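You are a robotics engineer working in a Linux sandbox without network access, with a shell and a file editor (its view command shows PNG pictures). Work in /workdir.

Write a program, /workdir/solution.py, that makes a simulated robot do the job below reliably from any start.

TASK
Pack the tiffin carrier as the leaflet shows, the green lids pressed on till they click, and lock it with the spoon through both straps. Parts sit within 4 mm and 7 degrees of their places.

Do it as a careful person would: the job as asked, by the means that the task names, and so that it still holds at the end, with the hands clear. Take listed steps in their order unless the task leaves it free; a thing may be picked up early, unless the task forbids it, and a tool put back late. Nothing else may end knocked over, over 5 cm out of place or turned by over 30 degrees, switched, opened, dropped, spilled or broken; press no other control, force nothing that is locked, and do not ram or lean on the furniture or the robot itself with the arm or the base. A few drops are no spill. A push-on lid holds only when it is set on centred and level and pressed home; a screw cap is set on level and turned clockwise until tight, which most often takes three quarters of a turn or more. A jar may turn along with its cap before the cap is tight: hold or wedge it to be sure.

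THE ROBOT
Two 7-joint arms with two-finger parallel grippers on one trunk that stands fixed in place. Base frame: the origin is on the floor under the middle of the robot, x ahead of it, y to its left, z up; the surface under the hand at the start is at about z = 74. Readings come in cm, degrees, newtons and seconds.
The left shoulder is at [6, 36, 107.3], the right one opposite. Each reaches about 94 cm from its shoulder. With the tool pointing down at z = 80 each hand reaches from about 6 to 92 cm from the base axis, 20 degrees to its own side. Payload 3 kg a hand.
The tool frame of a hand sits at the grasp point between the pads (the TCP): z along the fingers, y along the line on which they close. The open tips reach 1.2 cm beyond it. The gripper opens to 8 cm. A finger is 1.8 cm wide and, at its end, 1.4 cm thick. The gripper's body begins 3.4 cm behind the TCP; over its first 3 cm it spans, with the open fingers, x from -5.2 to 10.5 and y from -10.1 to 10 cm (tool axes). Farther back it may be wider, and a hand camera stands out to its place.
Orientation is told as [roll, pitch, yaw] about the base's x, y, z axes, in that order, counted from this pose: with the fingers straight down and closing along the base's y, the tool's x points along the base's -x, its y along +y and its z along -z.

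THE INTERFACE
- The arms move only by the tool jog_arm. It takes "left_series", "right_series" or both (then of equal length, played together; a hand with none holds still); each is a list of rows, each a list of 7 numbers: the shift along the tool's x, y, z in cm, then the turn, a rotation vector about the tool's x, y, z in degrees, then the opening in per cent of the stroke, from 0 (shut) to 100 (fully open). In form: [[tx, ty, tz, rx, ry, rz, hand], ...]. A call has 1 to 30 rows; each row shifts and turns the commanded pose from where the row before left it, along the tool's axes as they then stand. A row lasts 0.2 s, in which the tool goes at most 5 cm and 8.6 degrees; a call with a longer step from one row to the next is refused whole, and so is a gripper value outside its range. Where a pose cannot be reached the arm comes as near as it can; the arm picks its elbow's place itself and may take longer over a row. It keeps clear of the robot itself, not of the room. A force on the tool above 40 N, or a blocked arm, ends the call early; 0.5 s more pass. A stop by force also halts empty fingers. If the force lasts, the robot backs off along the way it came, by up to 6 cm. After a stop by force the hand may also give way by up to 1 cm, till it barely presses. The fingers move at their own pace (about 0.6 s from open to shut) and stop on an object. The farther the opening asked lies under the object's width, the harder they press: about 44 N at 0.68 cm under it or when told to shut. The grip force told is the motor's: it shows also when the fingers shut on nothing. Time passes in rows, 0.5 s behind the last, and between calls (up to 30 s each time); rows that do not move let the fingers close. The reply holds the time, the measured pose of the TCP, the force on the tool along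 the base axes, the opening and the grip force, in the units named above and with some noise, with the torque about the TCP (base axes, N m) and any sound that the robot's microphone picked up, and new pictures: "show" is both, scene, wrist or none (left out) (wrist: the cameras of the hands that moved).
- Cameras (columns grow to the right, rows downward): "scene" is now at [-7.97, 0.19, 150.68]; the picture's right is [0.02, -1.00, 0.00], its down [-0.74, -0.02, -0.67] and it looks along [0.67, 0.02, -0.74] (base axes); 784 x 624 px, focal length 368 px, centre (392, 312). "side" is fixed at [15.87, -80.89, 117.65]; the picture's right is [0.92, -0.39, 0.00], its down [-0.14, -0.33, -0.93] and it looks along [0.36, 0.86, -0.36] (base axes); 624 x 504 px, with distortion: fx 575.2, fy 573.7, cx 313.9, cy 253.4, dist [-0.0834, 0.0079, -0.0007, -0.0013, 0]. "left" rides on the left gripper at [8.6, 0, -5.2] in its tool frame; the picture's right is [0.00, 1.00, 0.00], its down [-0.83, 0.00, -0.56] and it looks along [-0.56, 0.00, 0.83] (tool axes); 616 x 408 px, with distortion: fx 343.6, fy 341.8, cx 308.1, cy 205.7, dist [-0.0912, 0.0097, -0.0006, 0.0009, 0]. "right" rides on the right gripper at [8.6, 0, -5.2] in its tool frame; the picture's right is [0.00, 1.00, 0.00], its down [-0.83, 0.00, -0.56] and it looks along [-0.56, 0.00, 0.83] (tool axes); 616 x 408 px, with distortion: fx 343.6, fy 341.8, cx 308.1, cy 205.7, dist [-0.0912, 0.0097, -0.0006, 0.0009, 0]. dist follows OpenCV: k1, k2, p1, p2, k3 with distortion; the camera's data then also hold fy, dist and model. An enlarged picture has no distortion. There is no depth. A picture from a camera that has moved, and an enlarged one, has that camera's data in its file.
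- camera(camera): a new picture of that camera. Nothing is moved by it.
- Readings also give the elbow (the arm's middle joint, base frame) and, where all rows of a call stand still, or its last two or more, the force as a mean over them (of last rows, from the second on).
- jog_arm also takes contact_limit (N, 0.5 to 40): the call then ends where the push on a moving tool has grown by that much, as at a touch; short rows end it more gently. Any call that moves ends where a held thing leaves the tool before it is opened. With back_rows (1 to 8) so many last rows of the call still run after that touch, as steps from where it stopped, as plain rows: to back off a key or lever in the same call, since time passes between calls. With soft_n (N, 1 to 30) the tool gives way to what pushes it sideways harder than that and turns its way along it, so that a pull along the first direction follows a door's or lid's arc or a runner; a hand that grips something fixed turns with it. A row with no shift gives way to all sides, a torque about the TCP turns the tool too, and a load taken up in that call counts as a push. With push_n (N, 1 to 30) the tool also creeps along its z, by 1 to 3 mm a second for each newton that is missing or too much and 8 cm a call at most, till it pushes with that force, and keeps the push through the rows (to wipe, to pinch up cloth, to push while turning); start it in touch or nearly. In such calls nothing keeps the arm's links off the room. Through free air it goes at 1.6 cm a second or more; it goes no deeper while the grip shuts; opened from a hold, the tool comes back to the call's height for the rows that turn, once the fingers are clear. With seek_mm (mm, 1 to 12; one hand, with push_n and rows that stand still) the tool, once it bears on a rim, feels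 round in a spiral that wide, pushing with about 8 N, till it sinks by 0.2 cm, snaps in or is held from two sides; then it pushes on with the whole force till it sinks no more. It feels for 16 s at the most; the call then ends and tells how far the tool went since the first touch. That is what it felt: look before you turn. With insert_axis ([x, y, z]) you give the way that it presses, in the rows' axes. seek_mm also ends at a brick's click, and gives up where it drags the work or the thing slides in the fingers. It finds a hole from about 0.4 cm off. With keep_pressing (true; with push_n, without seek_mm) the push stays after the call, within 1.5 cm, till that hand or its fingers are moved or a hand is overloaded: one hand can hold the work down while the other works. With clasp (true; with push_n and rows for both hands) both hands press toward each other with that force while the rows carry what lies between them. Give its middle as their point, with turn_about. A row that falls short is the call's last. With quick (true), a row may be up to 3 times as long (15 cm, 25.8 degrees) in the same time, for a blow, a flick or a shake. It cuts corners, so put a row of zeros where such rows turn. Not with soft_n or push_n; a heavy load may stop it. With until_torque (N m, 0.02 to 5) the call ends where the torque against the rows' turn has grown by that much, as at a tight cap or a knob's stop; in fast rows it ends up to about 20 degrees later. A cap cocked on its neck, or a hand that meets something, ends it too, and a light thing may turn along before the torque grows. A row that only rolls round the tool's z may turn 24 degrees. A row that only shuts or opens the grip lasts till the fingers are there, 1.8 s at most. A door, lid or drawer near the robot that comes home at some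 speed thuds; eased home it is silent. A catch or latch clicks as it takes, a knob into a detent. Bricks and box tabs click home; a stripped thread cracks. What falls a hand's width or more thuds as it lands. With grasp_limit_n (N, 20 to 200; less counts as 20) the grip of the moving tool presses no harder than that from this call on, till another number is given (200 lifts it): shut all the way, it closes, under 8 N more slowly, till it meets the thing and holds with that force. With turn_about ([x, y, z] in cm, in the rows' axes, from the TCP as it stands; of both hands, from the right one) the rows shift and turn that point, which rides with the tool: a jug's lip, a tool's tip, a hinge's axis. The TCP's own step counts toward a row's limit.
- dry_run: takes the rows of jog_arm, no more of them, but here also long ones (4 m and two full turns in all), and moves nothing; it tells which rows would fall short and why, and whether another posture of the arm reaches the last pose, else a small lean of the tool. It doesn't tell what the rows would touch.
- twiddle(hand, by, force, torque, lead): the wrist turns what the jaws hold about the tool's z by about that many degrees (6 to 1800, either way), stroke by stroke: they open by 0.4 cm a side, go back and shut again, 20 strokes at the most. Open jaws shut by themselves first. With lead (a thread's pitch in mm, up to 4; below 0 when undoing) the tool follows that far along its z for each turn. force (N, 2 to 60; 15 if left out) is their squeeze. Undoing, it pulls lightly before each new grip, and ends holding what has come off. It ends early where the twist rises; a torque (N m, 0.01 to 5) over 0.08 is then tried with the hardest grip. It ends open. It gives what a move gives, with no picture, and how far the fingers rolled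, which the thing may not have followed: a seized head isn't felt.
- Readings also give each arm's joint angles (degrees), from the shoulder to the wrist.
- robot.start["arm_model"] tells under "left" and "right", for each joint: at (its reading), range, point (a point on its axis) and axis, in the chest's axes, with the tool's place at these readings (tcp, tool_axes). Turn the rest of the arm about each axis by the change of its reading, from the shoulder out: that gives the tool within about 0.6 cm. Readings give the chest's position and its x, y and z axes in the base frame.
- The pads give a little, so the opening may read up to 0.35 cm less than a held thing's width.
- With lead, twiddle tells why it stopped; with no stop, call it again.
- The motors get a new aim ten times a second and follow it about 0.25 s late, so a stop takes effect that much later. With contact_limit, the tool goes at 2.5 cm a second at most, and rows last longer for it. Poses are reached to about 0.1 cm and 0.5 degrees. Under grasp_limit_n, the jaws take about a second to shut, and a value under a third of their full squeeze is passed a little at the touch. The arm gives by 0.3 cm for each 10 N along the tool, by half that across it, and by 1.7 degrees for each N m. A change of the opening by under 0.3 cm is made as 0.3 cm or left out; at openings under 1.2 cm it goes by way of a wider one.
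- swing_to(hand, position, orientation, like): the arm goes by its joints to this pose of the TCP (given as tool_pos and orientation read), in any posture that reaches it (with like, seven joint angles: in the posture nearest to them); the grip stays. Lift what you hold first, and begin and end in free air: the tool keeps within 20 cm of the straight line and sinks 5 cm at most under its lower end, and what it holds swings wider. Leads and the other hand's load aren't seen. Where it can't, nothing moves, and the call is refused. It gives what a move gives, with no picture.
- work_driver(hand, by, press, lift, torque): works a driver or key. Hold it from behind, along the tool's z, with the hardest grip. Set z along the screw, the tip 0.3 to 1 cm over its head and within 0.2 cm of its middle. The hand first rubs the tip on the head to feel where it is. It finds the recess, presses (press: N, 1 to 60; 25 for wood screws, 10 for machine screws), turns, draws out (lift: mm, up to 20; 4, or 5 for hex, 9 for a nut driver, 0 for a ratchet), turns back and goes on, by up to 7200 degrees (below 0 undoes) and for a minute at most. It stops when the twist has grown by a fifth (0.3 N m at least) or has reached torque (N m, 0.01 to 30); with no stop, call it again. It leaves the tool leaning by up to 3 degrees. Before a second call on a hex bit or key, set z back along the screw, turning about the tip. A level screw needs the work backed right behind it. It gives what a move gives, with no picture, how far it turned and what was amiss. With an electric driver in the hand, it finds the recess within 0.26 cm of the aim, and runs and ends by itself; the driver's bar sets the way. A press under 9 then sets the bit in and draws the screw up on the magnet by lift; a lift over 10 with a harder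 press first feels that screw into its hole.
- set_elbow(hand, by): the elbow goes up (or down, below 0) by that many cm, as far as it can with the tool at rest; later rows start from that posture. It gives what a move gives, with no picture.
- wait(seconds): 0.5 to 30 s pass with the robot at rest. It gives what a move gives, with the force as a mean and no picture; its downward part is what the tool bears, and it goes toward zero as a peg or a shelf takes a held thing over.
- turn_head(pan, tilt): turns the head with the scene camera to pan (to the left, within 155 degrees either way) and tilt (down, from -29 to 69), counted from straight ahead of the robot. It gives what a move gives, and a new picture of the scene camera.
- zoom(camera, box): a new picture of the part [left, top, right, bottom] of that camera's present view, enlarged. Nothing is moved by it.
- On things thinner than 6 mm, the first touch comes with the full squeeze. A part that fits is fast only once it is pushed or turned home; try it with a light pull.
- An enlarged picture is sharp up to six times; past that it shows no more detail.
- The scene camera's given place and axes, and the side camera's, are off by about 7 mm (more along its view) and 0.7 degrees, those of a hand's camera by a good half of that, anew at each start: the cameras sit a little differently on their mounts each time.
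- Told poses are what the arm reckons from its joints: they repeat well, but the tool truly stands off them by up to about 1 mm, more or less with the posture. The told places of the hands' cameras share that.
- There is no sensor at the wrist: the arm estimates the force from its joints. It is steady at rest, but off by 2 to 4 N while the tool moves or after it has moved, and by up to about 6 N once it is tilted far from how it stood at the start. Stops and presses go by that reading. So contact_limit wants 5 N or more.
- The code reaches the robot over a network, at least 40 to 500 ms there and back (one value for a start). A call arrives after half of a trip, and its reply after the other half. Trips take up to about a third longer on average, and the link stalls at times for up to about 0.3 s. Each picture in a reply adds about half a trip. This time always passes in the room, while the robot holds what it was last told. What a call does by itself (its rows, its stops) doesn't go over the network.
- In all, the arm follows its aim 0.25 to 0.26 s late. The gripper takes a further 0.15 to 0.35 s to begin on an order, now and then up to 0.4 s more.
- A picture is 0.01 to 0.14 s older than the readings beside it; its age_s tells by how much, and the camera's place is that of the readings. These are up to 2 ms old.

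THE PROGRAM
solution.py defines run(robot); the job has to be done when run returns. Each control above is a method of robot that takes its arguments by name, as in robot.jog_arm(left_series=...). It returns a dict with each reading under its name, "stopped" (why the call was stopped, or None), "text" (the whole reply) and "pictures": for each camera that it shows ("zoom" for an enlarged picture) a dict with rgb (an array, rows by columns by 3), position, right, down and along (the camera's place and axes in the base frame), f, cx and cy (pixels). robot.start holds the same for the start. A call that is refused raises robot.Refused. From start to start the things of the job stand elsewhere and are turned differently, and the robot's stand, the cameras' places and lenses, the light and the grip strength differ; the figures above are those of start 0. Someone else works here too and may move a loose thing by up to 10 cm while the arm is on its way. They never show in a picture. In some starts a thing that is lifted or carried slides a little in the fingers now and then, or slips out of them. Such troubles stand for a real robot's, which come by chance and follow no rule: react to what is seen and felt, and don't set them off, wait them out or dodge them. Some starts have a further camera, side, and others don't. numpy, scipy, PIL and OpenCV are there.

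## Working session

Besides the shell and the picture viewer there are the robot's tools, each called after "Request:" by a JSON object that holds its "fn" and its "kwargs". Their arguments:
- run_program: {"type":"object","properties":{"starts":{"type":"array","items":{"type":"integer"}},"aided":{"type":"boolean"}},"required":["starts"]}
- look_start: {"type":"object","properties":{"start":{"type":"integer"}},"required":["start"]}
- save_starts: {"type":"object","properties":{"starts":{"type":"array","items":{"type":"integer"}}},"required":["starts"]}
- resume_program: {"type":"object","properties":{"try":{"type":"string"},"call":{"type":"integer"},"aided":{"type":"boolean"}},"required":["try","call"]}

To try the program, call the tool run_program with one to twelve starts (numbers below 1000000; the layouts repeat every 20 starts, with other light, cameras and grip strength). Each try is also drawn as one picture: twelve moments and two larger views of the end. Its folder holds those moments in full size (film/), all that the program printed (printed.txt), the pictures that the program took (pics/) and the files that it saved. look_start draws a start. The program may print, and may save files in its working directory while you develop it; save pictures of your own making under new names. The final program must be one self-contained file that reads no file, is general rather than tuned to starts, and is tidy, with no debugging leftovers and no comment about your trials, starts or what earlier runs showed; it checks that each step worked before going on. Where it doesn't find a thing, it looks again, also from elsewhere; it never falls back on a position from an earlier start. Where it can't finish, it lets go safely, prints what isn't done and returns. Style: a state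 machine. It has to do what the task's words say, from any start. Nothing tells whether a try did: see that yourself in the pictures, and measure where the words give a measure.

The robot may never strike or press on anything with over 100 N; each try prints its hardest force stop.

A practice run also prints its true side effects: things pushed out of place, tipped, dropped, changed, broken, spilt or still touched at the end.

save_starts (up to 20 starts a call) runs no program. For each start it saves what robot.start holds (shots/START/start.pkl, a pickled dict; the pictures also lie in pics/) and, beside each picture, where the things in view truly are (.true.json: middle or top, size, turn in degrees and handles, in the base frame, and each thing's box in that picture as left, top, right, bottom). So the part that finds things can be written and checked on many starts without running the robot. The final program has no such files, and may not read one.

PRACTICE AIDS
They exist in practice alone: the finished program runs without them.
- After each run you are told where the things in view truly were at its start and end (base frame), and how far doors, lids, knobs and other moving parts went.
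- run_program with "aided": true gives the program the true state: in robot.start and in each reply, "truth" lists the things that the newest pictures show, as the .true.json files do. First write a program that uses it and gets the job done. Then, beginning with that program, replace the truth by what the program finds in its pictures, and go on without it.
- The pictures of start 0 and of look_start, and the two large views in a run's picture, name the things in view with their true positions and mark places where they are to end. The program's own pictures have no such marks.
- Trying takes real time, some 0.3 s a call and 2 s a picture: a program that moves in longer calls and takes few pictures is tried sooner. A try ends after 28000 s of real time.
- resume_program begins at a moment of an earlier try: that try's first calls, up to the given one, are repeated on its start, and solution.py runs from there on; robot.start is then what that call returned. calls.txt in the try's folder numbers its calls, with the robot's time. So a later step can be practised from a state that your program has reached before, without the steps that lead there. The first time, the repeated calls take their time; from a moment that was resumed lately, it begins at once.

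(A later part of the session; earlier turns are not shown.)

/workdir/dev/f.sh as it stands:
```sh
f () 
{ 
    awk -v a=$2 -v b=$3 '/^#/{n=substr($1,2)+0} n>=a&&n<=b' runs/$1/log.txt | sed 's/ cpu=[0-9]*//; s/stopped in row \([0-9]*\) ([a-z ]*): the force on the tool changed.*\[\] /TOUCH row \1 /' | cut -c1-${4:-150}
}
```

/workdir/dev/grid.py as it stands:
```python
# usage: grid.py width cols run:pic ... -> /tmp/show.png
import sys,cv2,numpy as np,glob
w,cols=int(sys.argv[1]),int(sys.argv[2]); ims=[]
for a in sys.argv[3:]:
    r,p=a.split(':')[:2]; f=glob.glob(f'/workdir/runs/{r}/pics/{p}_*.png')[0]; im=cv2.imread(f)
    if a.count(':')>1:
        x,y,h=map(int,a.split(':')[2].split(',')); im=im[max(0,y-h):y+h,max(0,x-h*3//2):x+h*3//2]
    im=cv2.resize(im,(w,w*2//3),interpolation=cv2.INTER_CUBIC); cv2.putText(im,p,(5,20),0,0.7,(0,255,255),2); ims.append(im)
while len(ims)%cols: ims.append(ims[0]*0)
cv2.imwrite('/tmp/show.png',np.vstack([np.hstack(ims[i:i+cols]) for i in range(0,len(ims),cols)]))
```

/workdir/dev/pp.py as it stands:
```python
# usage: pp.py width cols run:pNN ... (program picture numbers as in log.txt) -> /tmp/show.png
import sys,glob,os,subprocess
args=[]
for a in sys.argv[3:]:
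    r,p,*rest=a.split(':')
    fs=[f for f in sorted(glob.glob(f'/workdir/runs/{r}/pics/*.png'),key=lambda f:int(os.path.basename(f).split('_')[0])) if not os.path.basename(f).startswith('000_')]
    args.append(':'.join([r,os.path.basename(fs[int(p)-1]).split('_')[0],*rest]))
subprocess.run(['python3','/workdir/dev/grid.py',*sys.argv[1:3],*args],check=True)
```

```bash
cd /workdir; source dev/f.sh; grep -n "CHOOSE green lid" runs/042_start157/log.txt | head -2; f 042_start157 275 385 160
```

```text
195:#272 t=535 cpu=51 CHOOSE green lid
216:#297 t=577 cpu=55 CHOOSE green lid
#278 t=544 GRASP green lid
   feel 0.03 miss 0.07 F [-0.4, -2.1, -0.6]
   grip 4.3 4.55 16.5 F [-0.4, -2.1, -0.6]
#284 t=555 LIFT green lid
#285 t=557 CARRY green lid
   free ['p58r'] green lid L0.70 d [-0.0,-0.08,-0.54] [-0.1,0.4,0.0] 
   loc p58r carrier L0.61 q0.61 n1222 d [0.09,0.04,0.03] -0.4  
#288 t=563 ALIGN green lid
     #290 jog_arm stopped in row 6 (right hand): the held thing left the tool; the commanded pose is now the [] F [-2.5, -1.1, -1.4] [51.1, -11.66, 95.5]
#290 t=567 RECOVER green lid
   grip 5.0 5.05 0.0 F [-2.5, -1.1, -1.4]
#292 t=571 INSPECT green lid
   loc p59r carrier L0.60 q0.60 n958 d [-0.05,0.01,-0.0] 0.2  
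   loc p60r carrier L0.54 q0.54 n888 d [0.02,0.07,0.03] -0.3  
   free ['p59r', 'p60r'] green lid L0.54 d [-0.15,-1.1,0.02] [-1.7,-4.4,-0.0] 
#297 t=577 CHOOSE green lid
   plan right cost 16.8  lean 15 [50.3,-12.8,81.7] yaw 17 place [-2.48,0.05,7.8] 0
#299 t=583 GRASP green lid
     #303 jog_arm TOUCH row 29 F [0.2, -1.5, 0.5] [51.0, -12.61, 85.13]
     #304 jog_arm TOUCH row 3 F [1.0, -0.7, -1.6] [50.98, -12.62, 85.07]
   feel 1.71 miss 1.72 F [1.0, -0.7, -1.6]
#305 t=599 INSPECT green lid
   loc p61r carrier L0.55 q0.55 n957 d [0.01,-0.14,0.04] 0.1  
   loc p62r carrier L0.53 q0.53 n898 d [-0.01,0.11,0.02] -0.1  
   free ['p61r', 'p62r'] green lid L0.51 d [-0.18,-1.16,-0.05] [-0.8,-3.1,0.0] 
#310 t=605 CHOOSE green lid
   plan right cost 22.0  lean 15 [50.3,-13.0,81.7] yaw 17 place [-2.48,0.05,7.8] 0
#312 t=610 GRASP green lid
     #314 jog_arm TOUCH row 29 F [-1.8, 0.3, 2.0] [50.87, -12.87, 85.31]
     #315 jog_arm TOUCH row 2 F [-0.6, 0.9, 2.9] [50.89, -12.89, 85.27]
   feel 2.00 miss 2.00 F [-0.6, 0.9, 2.9]
#316 t=623 INSPECT green lid
   loc p63r carrier L0.56 q0.56 n945 d [0.0,-0.02,0.04] 0.2  
   loc p64r carrier L0.54 q0.54 n897 d [-0.02,0.12,0.02] -0.4  
   free ['p63r', 'p64r'] green lid L0.51 d [-0.15,-1.17,-0.09] [-1.4,-3.7,-0.0] 
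#321 t=628 CHOOSE green lid
   plan right cost 27.2  lean 15 [50.4,-13.0,81.6] yaw 17 place [-2.48,0.05,7.8] -15
#323 t=633 GRASP green lid
     #327 jog_arm TOUCH row 29 F [-1.1, -0.9, -0.2] [50.99, -12.81, 85.14]
     #328 jog_arm TOUCH row 2 F [0.2, -1.9, -1.2] [51.03, -12.76, 85.13]
   feel 1.90 miss 1.90 F [0.2, -1.9, -1.2]
#329 t=649 INSPECT green lid
   loc p65r carrier L0.53 q0.53 n935 d [0.02,0.0,0.07] -0.1  
   loc p66r carrier L0.49 q0.49 n1046 d [-0.05,-0.1,-0.02] 1.6  
   free ['p65r', 'p66r'] green lid L0.55 d [-0.1,-1.09,-0.01] [-2.4,-2.9,-0.0] 
#334 t=654 CHOOSE green lid
   plan right cost 27.6  lean 15 [50.4,-13.0,81.7] yaw 18 place [-2.48,0.05,7.8] -15
#336 t=658 GRASP green lid
     #341 jog_arm TOUCH row 2 F [-0.4, -0.4, 2.5] [51.1, -12.84, 85.09]
     #342 jog_arm TOUCH row 2 F [0.1, -0.6, 2.2] [51.12, -12.81, 85.13]
   feel 1.83 miss 1.84 F [0.1, -0.6, 2.2]
#343 t=674 INSPECT green lid
   loc p67r carrier L0.52 q0.52 n943 d [-0.01,0.09,0.06] -1.0  
   loc p68r carrier L0.51 q0.51 n1039 d [-0.01,-0.11,-0.02] 1.2  
   free ['p67r', 'p68r'] green lid L0.56 d [-0.14,-1.09,-0.02] [-0.7,-3.0,-0.0] 
#348 t=680 CHOOSE green lid
   plan right cost 27.4  lean 15 [50.4,-13.0,81.7] yaw 18 place [-2.48,0.05,7.8] -15
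#350 t=684 GRASP green lid
     #354 jog_arm TOUCH row 29 F [0.9, 0.9, 0.0] [51.16, -12.76, 85.23]
     #355 jog_arm TOUCH row 3 F [0.0, 1.3, -1.4] [51.14, -12.8, 85.07]
   feel 1.79 miss 1.80 F [0.0, 1.3, -1.4]
#356 t=699 INSPECT green lid
   loc p69r carrier L0.53 q0.53 n933 d [0.0,-0.08,0.08] -0.6  
   loc p70r carrier L0.51 q0.51 n1054 d [-0.06,-0.08,-0.03] 0.9  
   free ['p69r', 'p70r'] green lid L0.57 d [-0.11,-1.13,-0.01] [0.7,-3.4,0.0] 
#361 t=705 CHOOSE green lid
   plan right cost 25.7  lean 15 [50.4,-13.1,81.7] yaw 48 place [-2.48,0.05,7.8] -15
#363 t=711 GRASP green lid
     #365 jog_arm TOUCH row 29 F [0.2, -0.3, 1.0] [50.7, -12.64, 85.64]
     #366 jog_arm TOUCH row 2 F [-0.5, -0.1, 2.7] [50.68, -12.61, 85.6]
   feel 2.31 miss 2.31 F [-0.5, -0.1, 2.7]
#367 t=723 INSPECT green lid
   loc p71r carrier L0.52 q0.52 n944 d [-0.02,0.09,0.08] -0.6  
   loc p72r carrier L0.52 q0.52 n1046 d [-0.04,-0.07,-0.04] 0.4  
   free ['p71r', 'p72r'] green lid L0.59 d [-0.11,-1.15,-0.01] [-2.8,-3.3,-0.0] 
#372 t=729 CHOOSE green lid
   plan right cost 31.5  lean 15 [50.3,-13.1,81.7] yaw 48 place [-2.48,0.05,7.8] -15
#374 t=734 GRASP green lid
     #377 jog_arm TOUCH row 29 F [-0.2, -1.1, 0.1] [50.62, -12.48, 85.8]
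     #378 jog_arm TOUCH row 2 F [-0.8, -1.9, 0.1] [50.62, -12.45, 85.76]
   feel 2.50 miss 2.51 F [-0.8, -1.9, 0.1]
#379 t=748 INSPECT green lid
   loc p73r carrier L0.52 q0.52 n944 d [-0.02,0.08,0.08] -0.2  
   loc p74r carrier L0.52 q0.52 n1045 d [-0.06,-0.1,-0.03] 0.3  
   free ['p73r', 'p74r'] green lid L0.54 d [-0.07,-1.11,-0.01] [0.4,-3.6,-0.0] 
#384 t=754 CHOOSE green lid
   plan right cost 28.9  lean 15 [50.3,-13.1,81.7] yaw 18 place [-2.48,0.05,7.8] -15
```

```bash
cd /workdir; source dev/f.sh; f 042_start158 495 610 150
```

```text
#496 t=860 CHOOSE handle
   plan right cost 0.0  lean 0 [70.8,-28.9,74.4] yaw 90 place [0.0,0.0,16.8] 0
#497 t=864 APPROACH handle
   loc p94r handle L0.81 q0.81 n184 d [-0.09,-0.02,0.0] -0.1  
   loc p94r carrier L0.64 q0.64 n548 d [0.06,0.04,-0.02] -0.5  
   loc p95r handle L0.81 q0.81 n365 d [0.02,-0.01,-0.0] 0.1  
#503 t=874 GRASP handle
   feel -0.06 miss 0.07 F [-0.4, -0.7, 2.6]
   grip 0.0 1.5 34.1 F [-0.1, -0.6, 2.2]
#509 t=883 LIFT handle
#510 t=885 CARRY handle
     #511 jog_arm stopped in row 4 (right hand): the held thing left the tool; the commanded pose is now the [] F [-0.7, -1.0, 2.0] [70.73, -28.89, 94
#511 t=887 RECOVER handle
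   grip 3.0 2.99 0.1 F [-0.5, -1.2, 2.1]
#513 t=891 CHOOSE handle
#513 t=891 SEARCH handle
   fallen ['p96r', 'p97r'] handle [0.38,0.35,0.21] False
   find p96r handle [0.34,0.26,0.21,0.15]
   find p99S handle [0.22,0.19,0.18,0.18]
   fallen ['p102r', 'p103r'] handle [0.17,0.17,0.16] False
   find p102r handle [0.2,0.19,0.15,0.13]
   fallen ['p104r', 'p105r'] handle [0.25,0.18,0.16] False
   find p104r handle [0.11,0.09,0.06,0.05]
   fallen ['p106r', 'p107r'] handle [0.25,0.13,0.13] False
   find p106r handle [0.24,0.22,0.11,0.07]
   fallen ['p108r', 'p109r'] handle [0.32,0.23,0.22] False
   find p108r handle [80.8,-14.0]  [0.59,0.32,0.16,0.1]
#557 t=971 CHOOSE handle
#557 t=971 SURVEY handle
   find p110s leaflet [91.8,-1.7]  [0.58,0.58,0.58,0.28]
   find p110s lunch tray [59.5,-35.4]  [0.83,0.83,0.82,0.65]
   find p110s tin tray [59.7,16.9]  [0.81,0.81,0.81,0.81]
   find p111S carrier [67.6,-8.5]  [0.67,0.67,0.66,0.66]
   find p111S handle [0.22,0.17,0.13,0.12]
   find p111S spoon [48.3,-43.3]  [0.81,0.81,0.75,0.74]
#563 t=982 CHOOSE handle
#563 t=982 SEARCH handle
   fallen ['p114r', 'p115r'] handle [0.69,0.63,0.34] [85.1,-20.2,74.1] tilt 0 
#570 t=998 CHOOSE handle
#570 t=998 SURVEY handle
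   find p116s leaflet [91.8,-1.7]  [0.58,0.58,0.58,0.28]
   find p116s lunch tray [59.6,-35.4]  [0.82,0.82,0.64,0.63]
   find p116s tin tray [59.7,16.9]  [0.82,0.81,0.81,0.81]
   find p117S carrier [67.6,-8.5]  [0.66,0.66,0.65,0.65]
   find p117S handle [0.18,0.18,0.13,0.1]
   find p117S spoon [48.3,-43.3]  [0.81,0.81,0.74,0.57]
#576 t=1007 CHOOSE handle
#576 t=1007 SEARCH handle
   fallen ['p120r', 'p121r'] handle [0.36,0.25,0.24] False
   find p120r handle [0.34,0.26,0.2,0.19]
   find p123S handle [0.18,0.16,0.12,0.1]
   fallen ['p126r', 'p127r'] handle [0.17,0.17,0.16] False
   find p126r handle [0.23,0.14,0.11,0.11]
   fallen ['p128r', 'p129r'] handle [0.23,0.22,0.15] False
   find p128r handle [0.26,0.1,0.09,0.09]
   fallen ['p130r', 'p131r'] handle [0.23,0.22,0.18] False
   find p130r handle [0.14,0.1,0.07,0.07]
   fallen ['p132r', 'p133r'] handle [0.43,0.29,0.2] False
   find p132r handle [80.8,-14.0]  [0.6,0.33,0.29,0.2]
```

```bash
cd /workdir; python3 dev/pp.py 600 3 042_start157:58 042_start157:59 042_start157:60 042_start158:96 042_start158:97 042_start158:108
```

```text
(no output)
```

View /tmp/show.png

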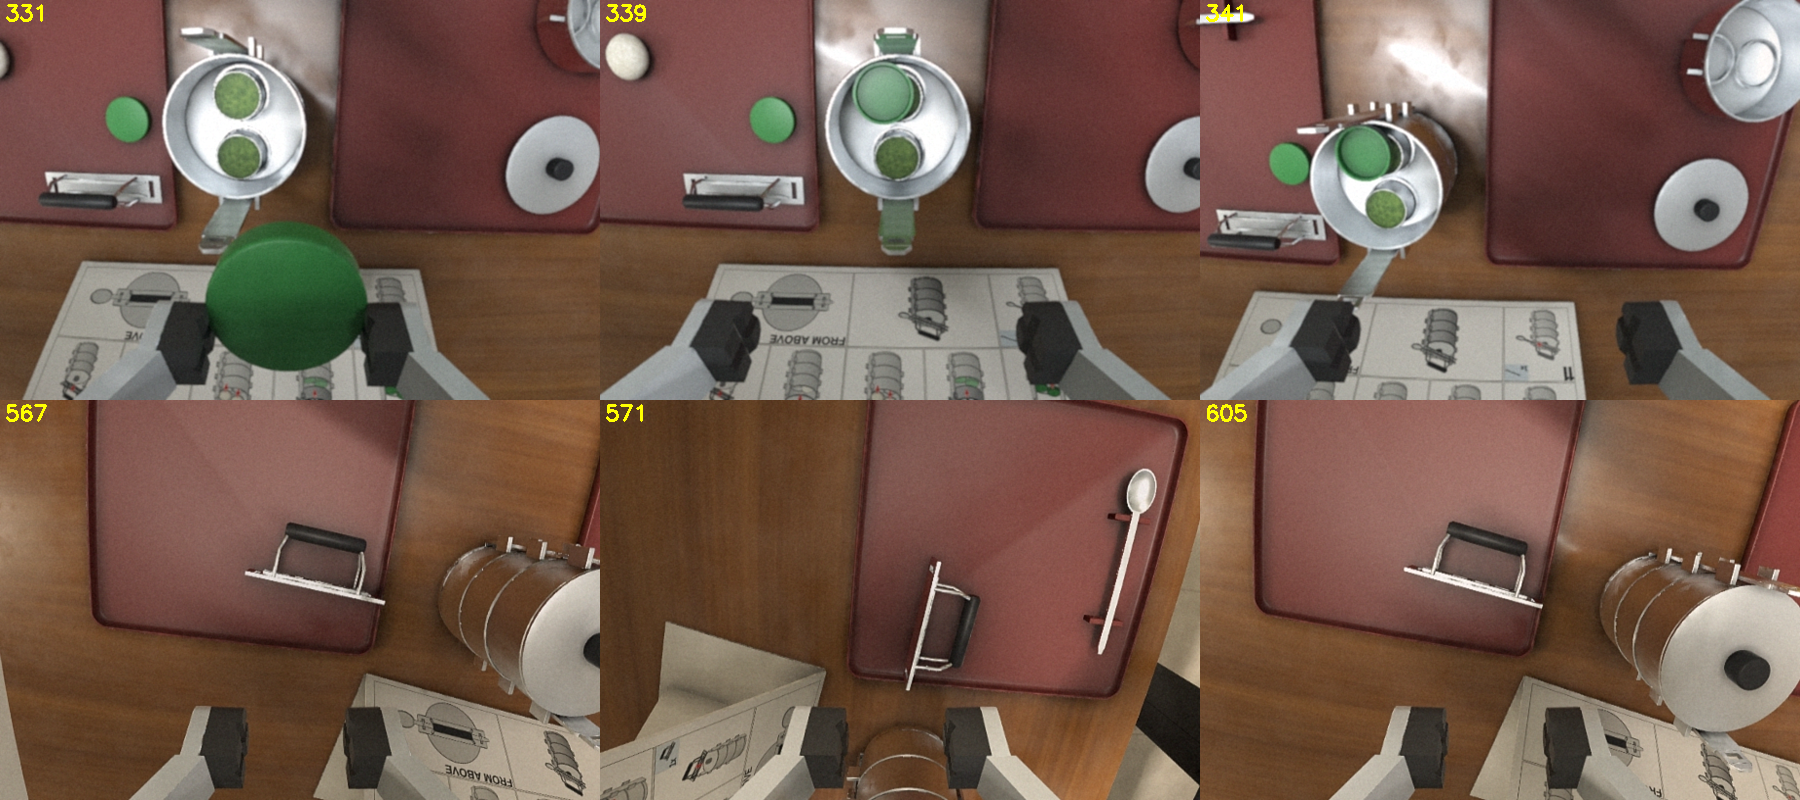

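```bash
cd /workdir; cp -r src dev/src_042; cat dev/inject.py; cat dev/ed.py; grep -c "" /dev/null; for f in runs/0[34]*/log.txt; do awk -v r=$(basename $(dirname $f)) '/RECOVER/{split($0,a," RECOVER "); k=a[2]; getline n; if (n ~ /grip/) print r, k, z} /left the tool/{z=$0; sub(/.*\] \[/,"[",z)}' $f; done | awk '{print}' | cut -c1-90 | column -c 200; echo; grep -h "green lid L" runs/0[34]*/log.txt | grep "free \['p[0-9]*[lr]'\]" | sed 's/.* d \[[^,]*,[^,]*,\([^]]*\)\].*/\1/' | awk '{printf "%.1f\n",$1}' | sort -n | uniq -c
```

```text
# ======== injected troubles ========
_seed=lambda self:int(abs(self.link.robot.start['left_tool_pos'][0])*100+abs(self.link.robot.start['right_tool_pos'][1])*10000)
_thread=Job.thread
def _th(self):
    k=self.visits[self.thread]; rng=np.random.default_rng(_seed(self)+k)
    if k==1:
        pitch=rng.uniform(2.7,3.3)
        L('   INJECT pitch %.1f'%pitch); print('inject %.1f'%pitch,end='; ')
        p=shift(15.8,0,0.6); self.in_hand=self.in_hand@p@turn(y=pitch)@inverse(p)
        self.arm.settle(self.hand_for(entry('spoon',self.plan.place)))
    return _thread(self)
Job.thread=_th
_carry=Job.carry
def _ca(self):
    rng=np.random.default_rng(_seed(self)); which=rng.choice(13,3,replace=False); n=13-len(self.todo)
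    if n in which and self.visits[self.carry]==1:
        rng=np.random.default_rng(_seed(self)+n); arm=self.arm
        arm.move(raised(arm.pose,rng.uniform(TABLE+10,CRUISE))); d=self.world.carrier.pose[:3,3]-self.held.pose[:3,3]; d[2]=0
        way=max(min(np.linalg.norm(d)-16,12)*rng.uniform(0,1),0.3)
        if arm.pose[2,3]<TABLE+20: way=0.3
        arm.move(shift(*unit(d)*way)@arm.pose); print('drop',self.step.name,'z%.0f'%arm.pose[2,3],end='; '); L('   INJECT drop')
        self.link.call('jog_arm',**{arm.side+'_series':[[0,0,0,0,0,0,float(100*min(8,arm.width+2.5)/8)]]*5})
        self.link.call('jog_arm',**{arm.side+'_series':[[0,0,0,0,0,0,0.0]]*5}); arm.load=0; raise Slipped
    return _carry(self)
Job.carry=_ca
def sub(f,a,b,n=1):
    s=open(f).read(); assert s.count(a)>=1,(f,a); open(f,'w').write(s.replace(a,b) if n==0 else s.replace(a,b,n))
def between(f,a,b,new):
    s=open(f).read(); i=s.index(a); j=s.index(b,i) if b else len(s); open(f,'w').write(s[:i]+new+s[j:])
P0,P1,P2,P3,P4,P5,P6=['/workdir/src/'+n+'.py' for n in 'p0_base p1_shapes p2_vision p3_arm p4_world p5_plan p6_job'.split()]
W='/workdir/dev/wrap.py'
0

      1 -0.7
      3 -0.5
      1 -0.4
      4 -0.3
     29 -0.2
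     82 -0.1
     91 -0.0
     56 0.0
     28 0.1
      5 0.2
      1 0.3bash: column: command not found
```

```bash
cd /workdir; ls; wc -l src/*.py; cat dev/build.sh; ls dev; ls runs | tail -15
```

```text
__pycache__
dev
pics
runs
shots
solution.py
src
start0
view
  109 src/p0_base.py
  326 src/p1_shapes.py
  341 src/p2_vision.py
  275 src/p3_arm.py
  174 src/p4_world.py
  242 src/p5_plan.py
  602 src/p6_job.py
 2069 total
#!/bin/bash
cd /workdir; cat src/p*.py > solution.py; [ "$1" = final ] || cat dev/wrap.py >> solution.py; python3 -m py_compile solution.py && wc -l solution.py
__pycache__
build.sh
collect1.py
drop.py
ed.py
ex.py
exp2.py
exp3.py
f.sh
fallen.py
fallen_fp.py
final_040.py
geo.py
grid.py
inject.py
lib.py
mont.py
plans.py
pp.py
search1.py
search2.py
search3.py
search4.py
search5.py
search6.py
show.py
src_032
src_039
src_040
src_042
stat.py
t1.py
t10.py
t11.py
t12.py
t13.py
t14.py
t15.py
t16.py
t17.py
t18.py
t19.py
t2.py
t20.py
t3.py
t4.py
t5.py
t6.py
t7.py
t8.py
t9.py
vis.py
wrap.py
041_start146
041_start148
041_start149
042_start155
042_start156
042_start157
042_start158
042_start159
042_start160
042_start161
042_start162
042_start163
042_start164
042_start165
042_start166
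```

```bash
cd /workdir; cat src/p0_base.py src/p1_shapes.py
```

```text
"""Packs the tiffin carrier in the leaflet's order and locks it with the spoon.

Lengths are in cm and angles in degrees. A pose is a 4x4 matrix. A thing's own
frame has its origin under its middle, z up and x along its straps, ears or shaft.
"""
import collections
import itertools
import operator
from typing import NamedTuple

import cv2
import numpy as np
from scipy.spatial import ConvexHull, cKDTree
from scipy.spatial.transform import Rotation

TABLE = 74.0
TRAY_FLOOR = TABLE + 0.4
CRUISE = TABLE + 29.0
# With the hand at this height the wrist is level with the shoulder, and closest to it.
CRAMPED = TABLE + 12.0
# The middle of what both hands reach with ease.
WORK_MIDDLE = np.array([50.0, 0.0, 0.0])


# ---------------------------------------------------------------- geometry

def shift(x=0.0, y=0.0, z=0.0):
    pose = np.eye(4)
    pose[:3, 3] = x, y, z
    return pose


def turn(x=0.0, y=0.0, z=0.0):
    """The pose of a rotation vector."""
    pose = np.eye(4)
    pose[:3, :3] = cv2.Rodrigues(np.radians([x, y, z]).astype(float))[0]
    return pose


def turn_of(pose):
    return Rotation.from_matrix(pose[:3, :3]).as_rotvec(degrees=True)


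def inverse(pose):
    return np.linalg.inv(pose)


def apply(pose, points):
    return np.asarray(points, float) @ pose[:3, :3].T + pose[:3, 3]


def unit(vectors):
    return vectors / (np.linalg.norm(vectors, axis=-1, keepdims=True) + 1e-12)


def wrap(angle):
    return (angle + 180.0) % 360.0 - 180.0


def yaw_of(pose):
    """The part of a pose's rotation that is about the vertical."""
    return np.degrees(np.arctan2(pose[1, 0] - pose[0, 1], pose[0, 0] + pose[1, 1]))


def tilt_of(pose):
    return np.degrees(np.arccos(np.clip(pose[2, 2], -1.0, 1.0)))


def upright(position, yaw=0.0):
    return shift(*position) @ turn(z=yaw)


def gap(a, b):
    """The horizontal distance between two poses."""
    return float(np.linalg.norm(a[:2, 3] - b[:2, 3]))


def alike(a, b, distance, angle):
    """Whether two poses, their heights aside, are within that distance and angle."""
    return gap(a, b) < distance and np.linalg.norm(turn_of(inverse(a) @ b)) < angle


DOWN = np.diag([-1.0, 1.0, -1.0, 1.0])


def hand_pose(position, yaw=0.0, lean=0.0):
    """Fingers down and camera facing yaw; lean raises the camera's side."""
    return upright(position, yaw) @ turn(y=lean) @ DOWN


LENS = np.array([[0.0, -0.8275, -0.5615, 8.6], [1.0, 0.0, 0.0, 0.0],
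                 [0.0, -0.5615, 0.8275, -5.2], [0.0, 0.0, 0.0, 1.0]])


def look_pose(target, distance, heading, slope):
    """The hand pose whose camera faces heading and looks down on target by slope."""
    pose = hand_pose((0, 0, 0), heading, slope - 55.84)
    pose[:3, 3] = np.asarray(target) - apply(pose @ LENS, (0, 0, distance))
    return pose


def abreast(pose, other):
    """The pose, slid along its own x till it is abreast of the other."""
    return pose @ shift(x=(inverse(pose) @ other)[0, 3])


def raised(pose, z):
    """The pose at another height."""
    return shift(z=z - pose[2, 3]) @ pose


# ---------------------------------------------------------------- the parts' shapes

def circle(radius, z, x=0.0, count=48):
    angles = (np.arange(count) + 0.5) * 2 * np.pi / count
    return np.c_[x + radius * np.cos(angles), radius * np.sin(angles), np.full(count, z)]


def barrel(*profile):
    """The corners of a solid of revolution, from (radius, z) pairs."""
    return np.vstack([circle(radius, z) for radius, z in profile])


def box(xs, ys, zs):
    return np.array(list(itertools.product(xs, ys, zs)), float)


def oblong(xs, ys, z):
    return np.array([(xs[i], ys[j], z) for i, j in ((0, 0), (1, 0), (1, 1), (0, 1))], float)


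def both_ends(*point_sets):
    return [np.array(points) * (s, s, 1) for points in point_sets for s in (1, -1)]


def along(loop, step):
    """Evenly spread points on a closed loop of corners, and the loop's direction at each."""
    loop = np.asarray(loop, float)
    sides = np.roll(loop, -1, axis=0) - loop
    lengths = np.linalg.norm(sides, axis=1)
    ends = np.cumsum(lengths)
    count = max(int(ends[-1] / step), 8)
    marks = (np.arange(count) + 0.5) * ends[-1] / count
    side = np.searchsorted(ends, marks)
    left = ((ends[side] - marks) / lengths[side])[:, None]
    return loop[side] + (1 - left) * sides[side], unit(sides[side])


def planes(corners):
    return np.unique(ConvexHull(corners).equations.round(5), axis=0)


def fence(loop):
    """Points on the wall that hangs down from a level loop."""
    top = along(loop, 0.35)[0]
    return np.vstack([top - (0, 0, drop) for drop in np.arange(0.0, top[0, 2], 0.7)])


def pillar(corners):
    """Points on the upright prism around a convex solid."""
    loop = corners[ConvexHull(corners[:, :2]).vertices]
    loop[:, 2] = corners[:, 2].max()
    middle = loop.mean(axis=0)
    tops = [along(middle + part * (loop - middle), 0.9)[0] for part in (0.25, 0.5, 0.75)]
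    return np.vstack([fence(loop), *tops])


def disc(colour, radius, z):
    inside = np.vstack([circle(0.75 * radius, z, count=12), circle(0.45 * radius, z, count=6)])
    return colour, inside, circle(radius + 1.0, z, count=16)


class Shape:
    """What a part looks like and the room that it takes.

    loops: sharp edges. outlined: convex solids whose silhouette shows. solids: other convex
    solids. tube: (radius, height) of an open wall. blob: a colour, points that have it and
    points around that don't. spots: further (colour, points) pairs.
    period: the turn after which it looks the same, 0 if it is round.
    """

    def __init__(self, loops=(), outlined=(), solids=(), tube=None, blob=None, spots=(), period=0,
                 room=None):
        self.loops, self.outlined, self.tube = loops, outlined, tube
        self.blob, self.spots, self.period = blob, spots, period
        self.colours = [blob[:2], *spots] if blob else []
        solids = [*outlined, *solids]
        self.hulls = [planes(corners) for corners in solids]
        if room is None:
            room = [pillar(corners) for corners in solids]
            if tube:
                room += [fence(circle(tube[0] - wall, tube[1])) for wall in (0.0, 0.22)]
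        self.take_room(room)

    def take_room(self, clouds):
        self.room = np.vstack(clouds)
        self.middle = (self.room.min(axis=0) + self.room.max(axis=0)) / 2
        self.radius = np.linalg.norm(self.room - self.middle, axis=1).max()

    def edges(self, eye, step):
        """Points and directions of the edges as seen from eye, all in the part's frame."""
        loops = list(self.loops)
        for corners in self.outlined:
            ahead = unit(corners.mean(axis=0) - eye)
            across = np.linalg.svd(ahead[None])[2][1:]
            flat = (corners - eye) @ across.T / ((corners - eye) @ ahead)[:, None]
            loops.append(corners[cv2.convexHull(np.float32(flat), returnPoints=False)[:, 0]])
        points, directions = zip(*(along(loop, step) for loop in loops))
        return np.vstack(points), np.vstack(directions)

    def hides(self, points, eye):
        """Which of the points it hides from eye, all in the part's frame."""
        rays = unit(eye - points)
        starts = points + 0.2 * rays
        hidden = np.zeros(len(points), bool)
        ahead = np.maximum(((self.middle - starts) * rays).sum(axis=1), 0.0)[:, None]
        near = np.linalg.norm(starts + ahead * rays - self.middle, axis=1) < self.radius
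        if not near.any():
            return hidden
        starts, rays = starts[near], rays[near]
        for hull in self.hulls:
            outside = starts @ hull[:, :3].T + hull[:, 3] + 0.02
            rate = rays @ hull[:, :3].T + 1e-9
            enter = np.where(rate < 0, -outside / rate, 0.0).max(axis=1)
            leave = np.where(rate > 0, -outside / rate, 1e9).min(axis=1)
            hidden[near] |= leave > np.maximum(enter, 0.0)
        if self.tube:
            a = (rays[:, :2] ** 2).sum(axis=1) + 1e-9
            b = (starts[:, :2] * rays[:, :2]).sum(axis=1)
            root = b * b - a * ((starts[:, :2] ** 2).sum(axis=1) - (self.tube[0] - 0.1) ** 2)
            for sign in (-1, 1):
                way = (-b + sign * np.sqrt(np.abs(root))) / a
                z = starts[:, 2] + way * rays[:, 2]
                hidden[near] |= (root > 0) & (way > 0) & (z > 0) & (z < self.tube[1] + 0.05)
        return hidden


STRAP = 5.85
SHOULDER = 16.8
STRAP_TOP = 18.7
HOLE = (17.1, 17.73)
SEAT = 2.55
BAR = 4.95


def frame_shape():
    thick = (STRAP - 0.15, STRAP + 0.15)
    strap = np.vstack([box(thick, (-1.175, 1.175), (1.0, 16.55)),
                       box(thick, (-1.05, 1.05), (SHOULDER,))])
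    tongue = np.vstack([box(thick, (-0.875, 0.875), (SHOULDER, 18.05)),
                        box((STRAP - 0.1, STRAP + 0.1), (-0.5, 0.5), (STRAP_TOP,))])
    holes = [oblong((-0.53, 0.53), HOLE, x)[:, (2, 0, 1)] for x in thick]
    tip = oblong((STRAP - 0.1, STRAP + 0.1), (-0.5, 0.5), STRAP_TOP)
    return Shape(loops=[circle(5.55, 0.95), *both_ends(tip, *holes)],
                 outlined=both_ends(strap, tongue), tube=(5.55, 0.9), period=180,
                 blob=disc("steel", 5.55, 0.9),
                 room=[fence(circle(5.55, 0.95)),
                       *map(fence, both_ends(tip, oblong(thick, (-0.875, 0.875), 18.05),
                                             oblong(thick, (-1.175, 1.175), SHOULDER)))])


def tin_shape(filling):
    tops = [oblong((5.35, 6.67), ys, 4.6) for ys in ((1.31, 1.66), (-1.66, -1.31))]
    ears = [np.vstack([top, top - (0, 0, 2.0)]) for top in tops]
    loops = [circle(5.5, 5.2), circle(5.3, 5.2), *both_ends(*tops)]
    if filling == "steel":
        loops += both_ends(circle(2.22, 1.1, SEAT), circle(2.46, 1.1, SEAT))
    return Shape(loops=loops, solids=[*both_ends(*ears), barrel((5.3, 0.0), (5.3, 0.55))],
                 tube=(5.5, 5.2), period=180, blob=disc(filling, 5.5, 5.2))


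def idli_shape(colour):
    return Shape(outlined=[barrel((1.2, 0), (1.92, 0.4), (2.25, 1.15), (1.9, 1.8), (1.0, 2.2))],
                 blob=disc(colour, 2.25, 1.4))


def handle_shape():
    bar = barrel((0.5, -4.0), (0.76, -3.75), (0.76, 3.75), (0.5, 4.0))[:, (2, 0, 1)] + (0, 0, BAR)
    return Shape(loops=[oblong((-6.9, 6.9), (-1.6, 1.6), 0.3),
                        *both_ends(oblong((STRAP - 0.25, STRAP + 0.25), (-0.97, 0.97), 0.3))],
                 outlined=[bar], solids=[box((-6.9, 6.9), (-1.6, 1.6), (0.0, 0.3))], period=180,
                 blob=("black", circle(0.3, BAR, count=6), circle(2.0, BAR, count=16)),
                 spots=[("black", box((-3, -1.5, 1.5, 3), (0,), (BAR,)))])


SPOON_TIP = np.array([17.3, 0.0, 0.6])


def spoon_shape():
    """Its origin is under the bowl, and its x points to the tip."""
    side = np.array([(2.15, 0.4, 0.72), (SPOON_TIP[0] - 0.8, 0.4, 0.72), (SPOON_TIP[0], 0.2, 0.72)])
    shaft = np.vstack([side, side[::-1] * (1, -1, 1)])
    bowl = barrel((1.0, 0.73), (0.7, 0.3), (0.25, 0.0)) * (2.18, 1.57, 1)
    return Shape(loops=[shaft], outlined=[bowl, np.vstack([shaft, shaft - (0, 0, 0.25)])],
                 period=360, blob=disc("steel", 1.9, 0.7),
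                 spots=[("steel", box((4, 7, 10, 13, 16), (0,), (0.7,)))])


def tray_shape(length):
    def rim(inset, z):
        corner = circle(1.8 - inset, z, count=24)
        return corner + np.sign(corner) * (length / 2 - 1.8, 14.2, 0)

    return Shape(outlined=[np.vstack([rim(0.0, 1.4), rim(0.0, 1.0), rim(0.5, 0.0)])], period=180,
                 blob=("red", along(rim(1.2, 0.6), 3.0)[0], along(rim(-1.5, 0.6), 3.0)[0]),
                 room=[fence(rim(0.0, 1.4)), fence(rim(0.6, 1.4))])


def leaflet_shape():
    front = np.array([(-21, -9.65, 0), (21, -9.65, 0), (21, 4.4, 26.5), (-21, 4.4, 26.5)], float)
    levels = [oblong((-21, 21), (14.05 * part - 9.65, 9.65), 26.5 * part)
              for part in np.linspace(0, 1, 24)]
    marks = np.linspace(-19.5, 19.5, 14)
    return Shape(loops=[front], solids=[np.vstack([front, front[:2] * (1, -1, 1)])], period=360,
                 blob=("paper", box(marks, (-8.8,), (1.6,)),
                       np.vstack([box(marks, (-12,), (0,)), box((-23, 23), (-9, -8, -7), (2,))])),
                 room=[along(level, 1.0)[0] for level in levels])


SHAPES = {
    "leaflet": leaflet_shape(),
    "tin tray": tray_shape(33.0),
    "lunch tray": tray_shape(31.0),
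    "frame": frame_shape(),
    "rice tin": tin_shape("yellow"),
    "empty tin": tin_shape("steel"),
    "inner plate": Shape(loops=[circle(4.95, 0.3)],
                         solids=[barrel((4.95, 0), (4.95, 0.3)), barrel((0.83, 0.3), (0.83, 1.6))],
                         blob=disc("steel", 4.95, 0.3),
                         spots=[("steel", circle(0.3, 1.2, count=4))]),
    "tiffin lid": Shape(loops=[circle(5.55, 0.85)],
                        outlined=[barrel((1.14, 1.1), (1.14, 2.4), (1.0, 2.55))],
                        solids=[barrel((5.55, 0), (5.55, 0.85))],
                        blob=disc("steel", 5.55, 0.9),
                        spots=[("black", circle(0.5, 1.8, count=4))]),
    "chutney pot": Shape(loops=[circle(1.95, 2.6), circle(1.79, 2.6)],
                         solids=[barrel((1.96, 0), (1.96, 2.6))],
                         blob=disc("lime", 1.9, 2.6)),
    "green lid": Shape(outlined=[barrel((2.29, 0), (2.29, 1.1))],
                       blob=disc("green", 2.3, 0.8)),
    "idli": idli_shape("white"),
    "handle": handle_shape(),
    "spoon": spoon_shape(),
}
# In a tin, only its tint against the bare steel tells an idli from the empty ring of a seat.
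AMID_STEEL = {"idli": idli_shape("cream")}
BARE_STEEL = box((-2, -1, 0, 1, 2), (-4.6, -4.0, -3.4, 3.4, 4.0, 4.6), (0.6, 2.4, 3.9))
TRAYS = ("lunch tray", "tin tray")
FIXTURES = ("leaflet", *TRAYS)


class Thing:
    def __init__(self, name, pose, shape=None):
        self.name, self.pose = name, pose
        self.shape = shape or SHAPES[name]

    def at(self, pose):
        return Thing(self.name, pose, self.shape)

    @property
    def room(self):
        return apply(self.pose, self.shape.room)

    @property
    def middle(self):
        return apply(self.pose, self.shape.middle)

    def hides(self, points, eye):
        back = inverse(self.pose)
        return self.shape.hides(apply(back, points), apply(back, eye))


class Stack(Shape):
    """The frame and what is packed in it, as one shape; the parts' poses are in its frame."""

    def __init__(self, parts):
        self.parts, self.period = parts, 180
        self.blob, self.spots, self.colours = parts[0].shape.blob, (), ()
        self.take_room([part.room for part in parts])

    def edges(self, eye, step):
        points, directions = [], []
        for part in self.parts:
            own = part.shape.edges(apply(inverse(part.pose), eye), step)
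            points.append(apply(part.pose, own[0]))
            directions.append(own[1] @ part.pose[:3, :3].T)
        return np.vstack(points), np.vstack(directions)

    def hides(self, points, eye):
        return np.any([part.hides(points, eye) for part in self.parts], axis=0)


# ---------------------------------------------------------------- the hand's shape

def prism(*levels):
    """A convex solid in the tool's frame, from (distance behind the TCP, xs, ys) levels."""
    return np.vstack([box(xs, ys, (-back,)) for back, xs, ys in levels])


def slab(outline, half_width):
    return np.vstack([box((x,), (-half_width, half_width), (-back,)) for x, back in outline])


def solid_shape(solids):
    return Shape(solids=solids, room=solids)


PALM = solid_shape([
    prism((3.4, (-2.0, 2.0), (-10.3, 10.2)), (8.5, (-3.16, 3.16), (-10.4, 10.2)),
          (12.6, (-3.16, 3.16), (-10.4, 10.2))),
    box((-5.25, -2.8), (-1.75, 1.75), (-4.4, -8.2)),
    slab([(8.0, 6.83), (8.4, 7.77), (3.2, 9.77), (2.8, 8.83)], 0.5),
    slab([(11.1, 6.8), (9.3, 8.15), (7.55, 6.2), (9.4, 4.8)], 1.35),
    np.vstack([circle(4.5, -10.9, count=16), circle(4.5, -26.0, count=16)]),
    box((-4.3, 4.3), (-10.0, 0.0), (-10.9, -15.5))])
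FINGER = solid_shape([
    box((-0.9, 0.9), (0.0, 1.4), (1.2, -0.6)),
    prism((0.6, (-0.9, 0.9), (0.8, 1.4)), (2.3, (-1.05, 1.05), (1.2, 2.56)),
          (3.4, (-1.05, 1.05), (1.2, 2.58)))])


def fingers(hand, width):
    return [Thing("finger", hand @ turn(z=side) @ shift(y=width / 2), FINGER) for side in (0, 180)]


def clearance(hand, width, points, enough=3.0):
    """How far the hand stays from the points."""
    points = points[np.linalg.norm(points - apply(hand, (0, 0, -8)), axis=1) < 17 + enough]
    least = enough
    for part in (Thing("palm", hand, PALM), *fingers(hand, width)):
        local, shape = apply(inverse(part.pose), points), part.shape
        local = local[np.linalg.norm(local - shape.middle, axis=1) < shape.radius + enough]
        for hull in shape.hulls:
            least = (local @ hull[:, :3].T + hull[:, 3]).max(axis=1).min(initial=least)
    return least
```

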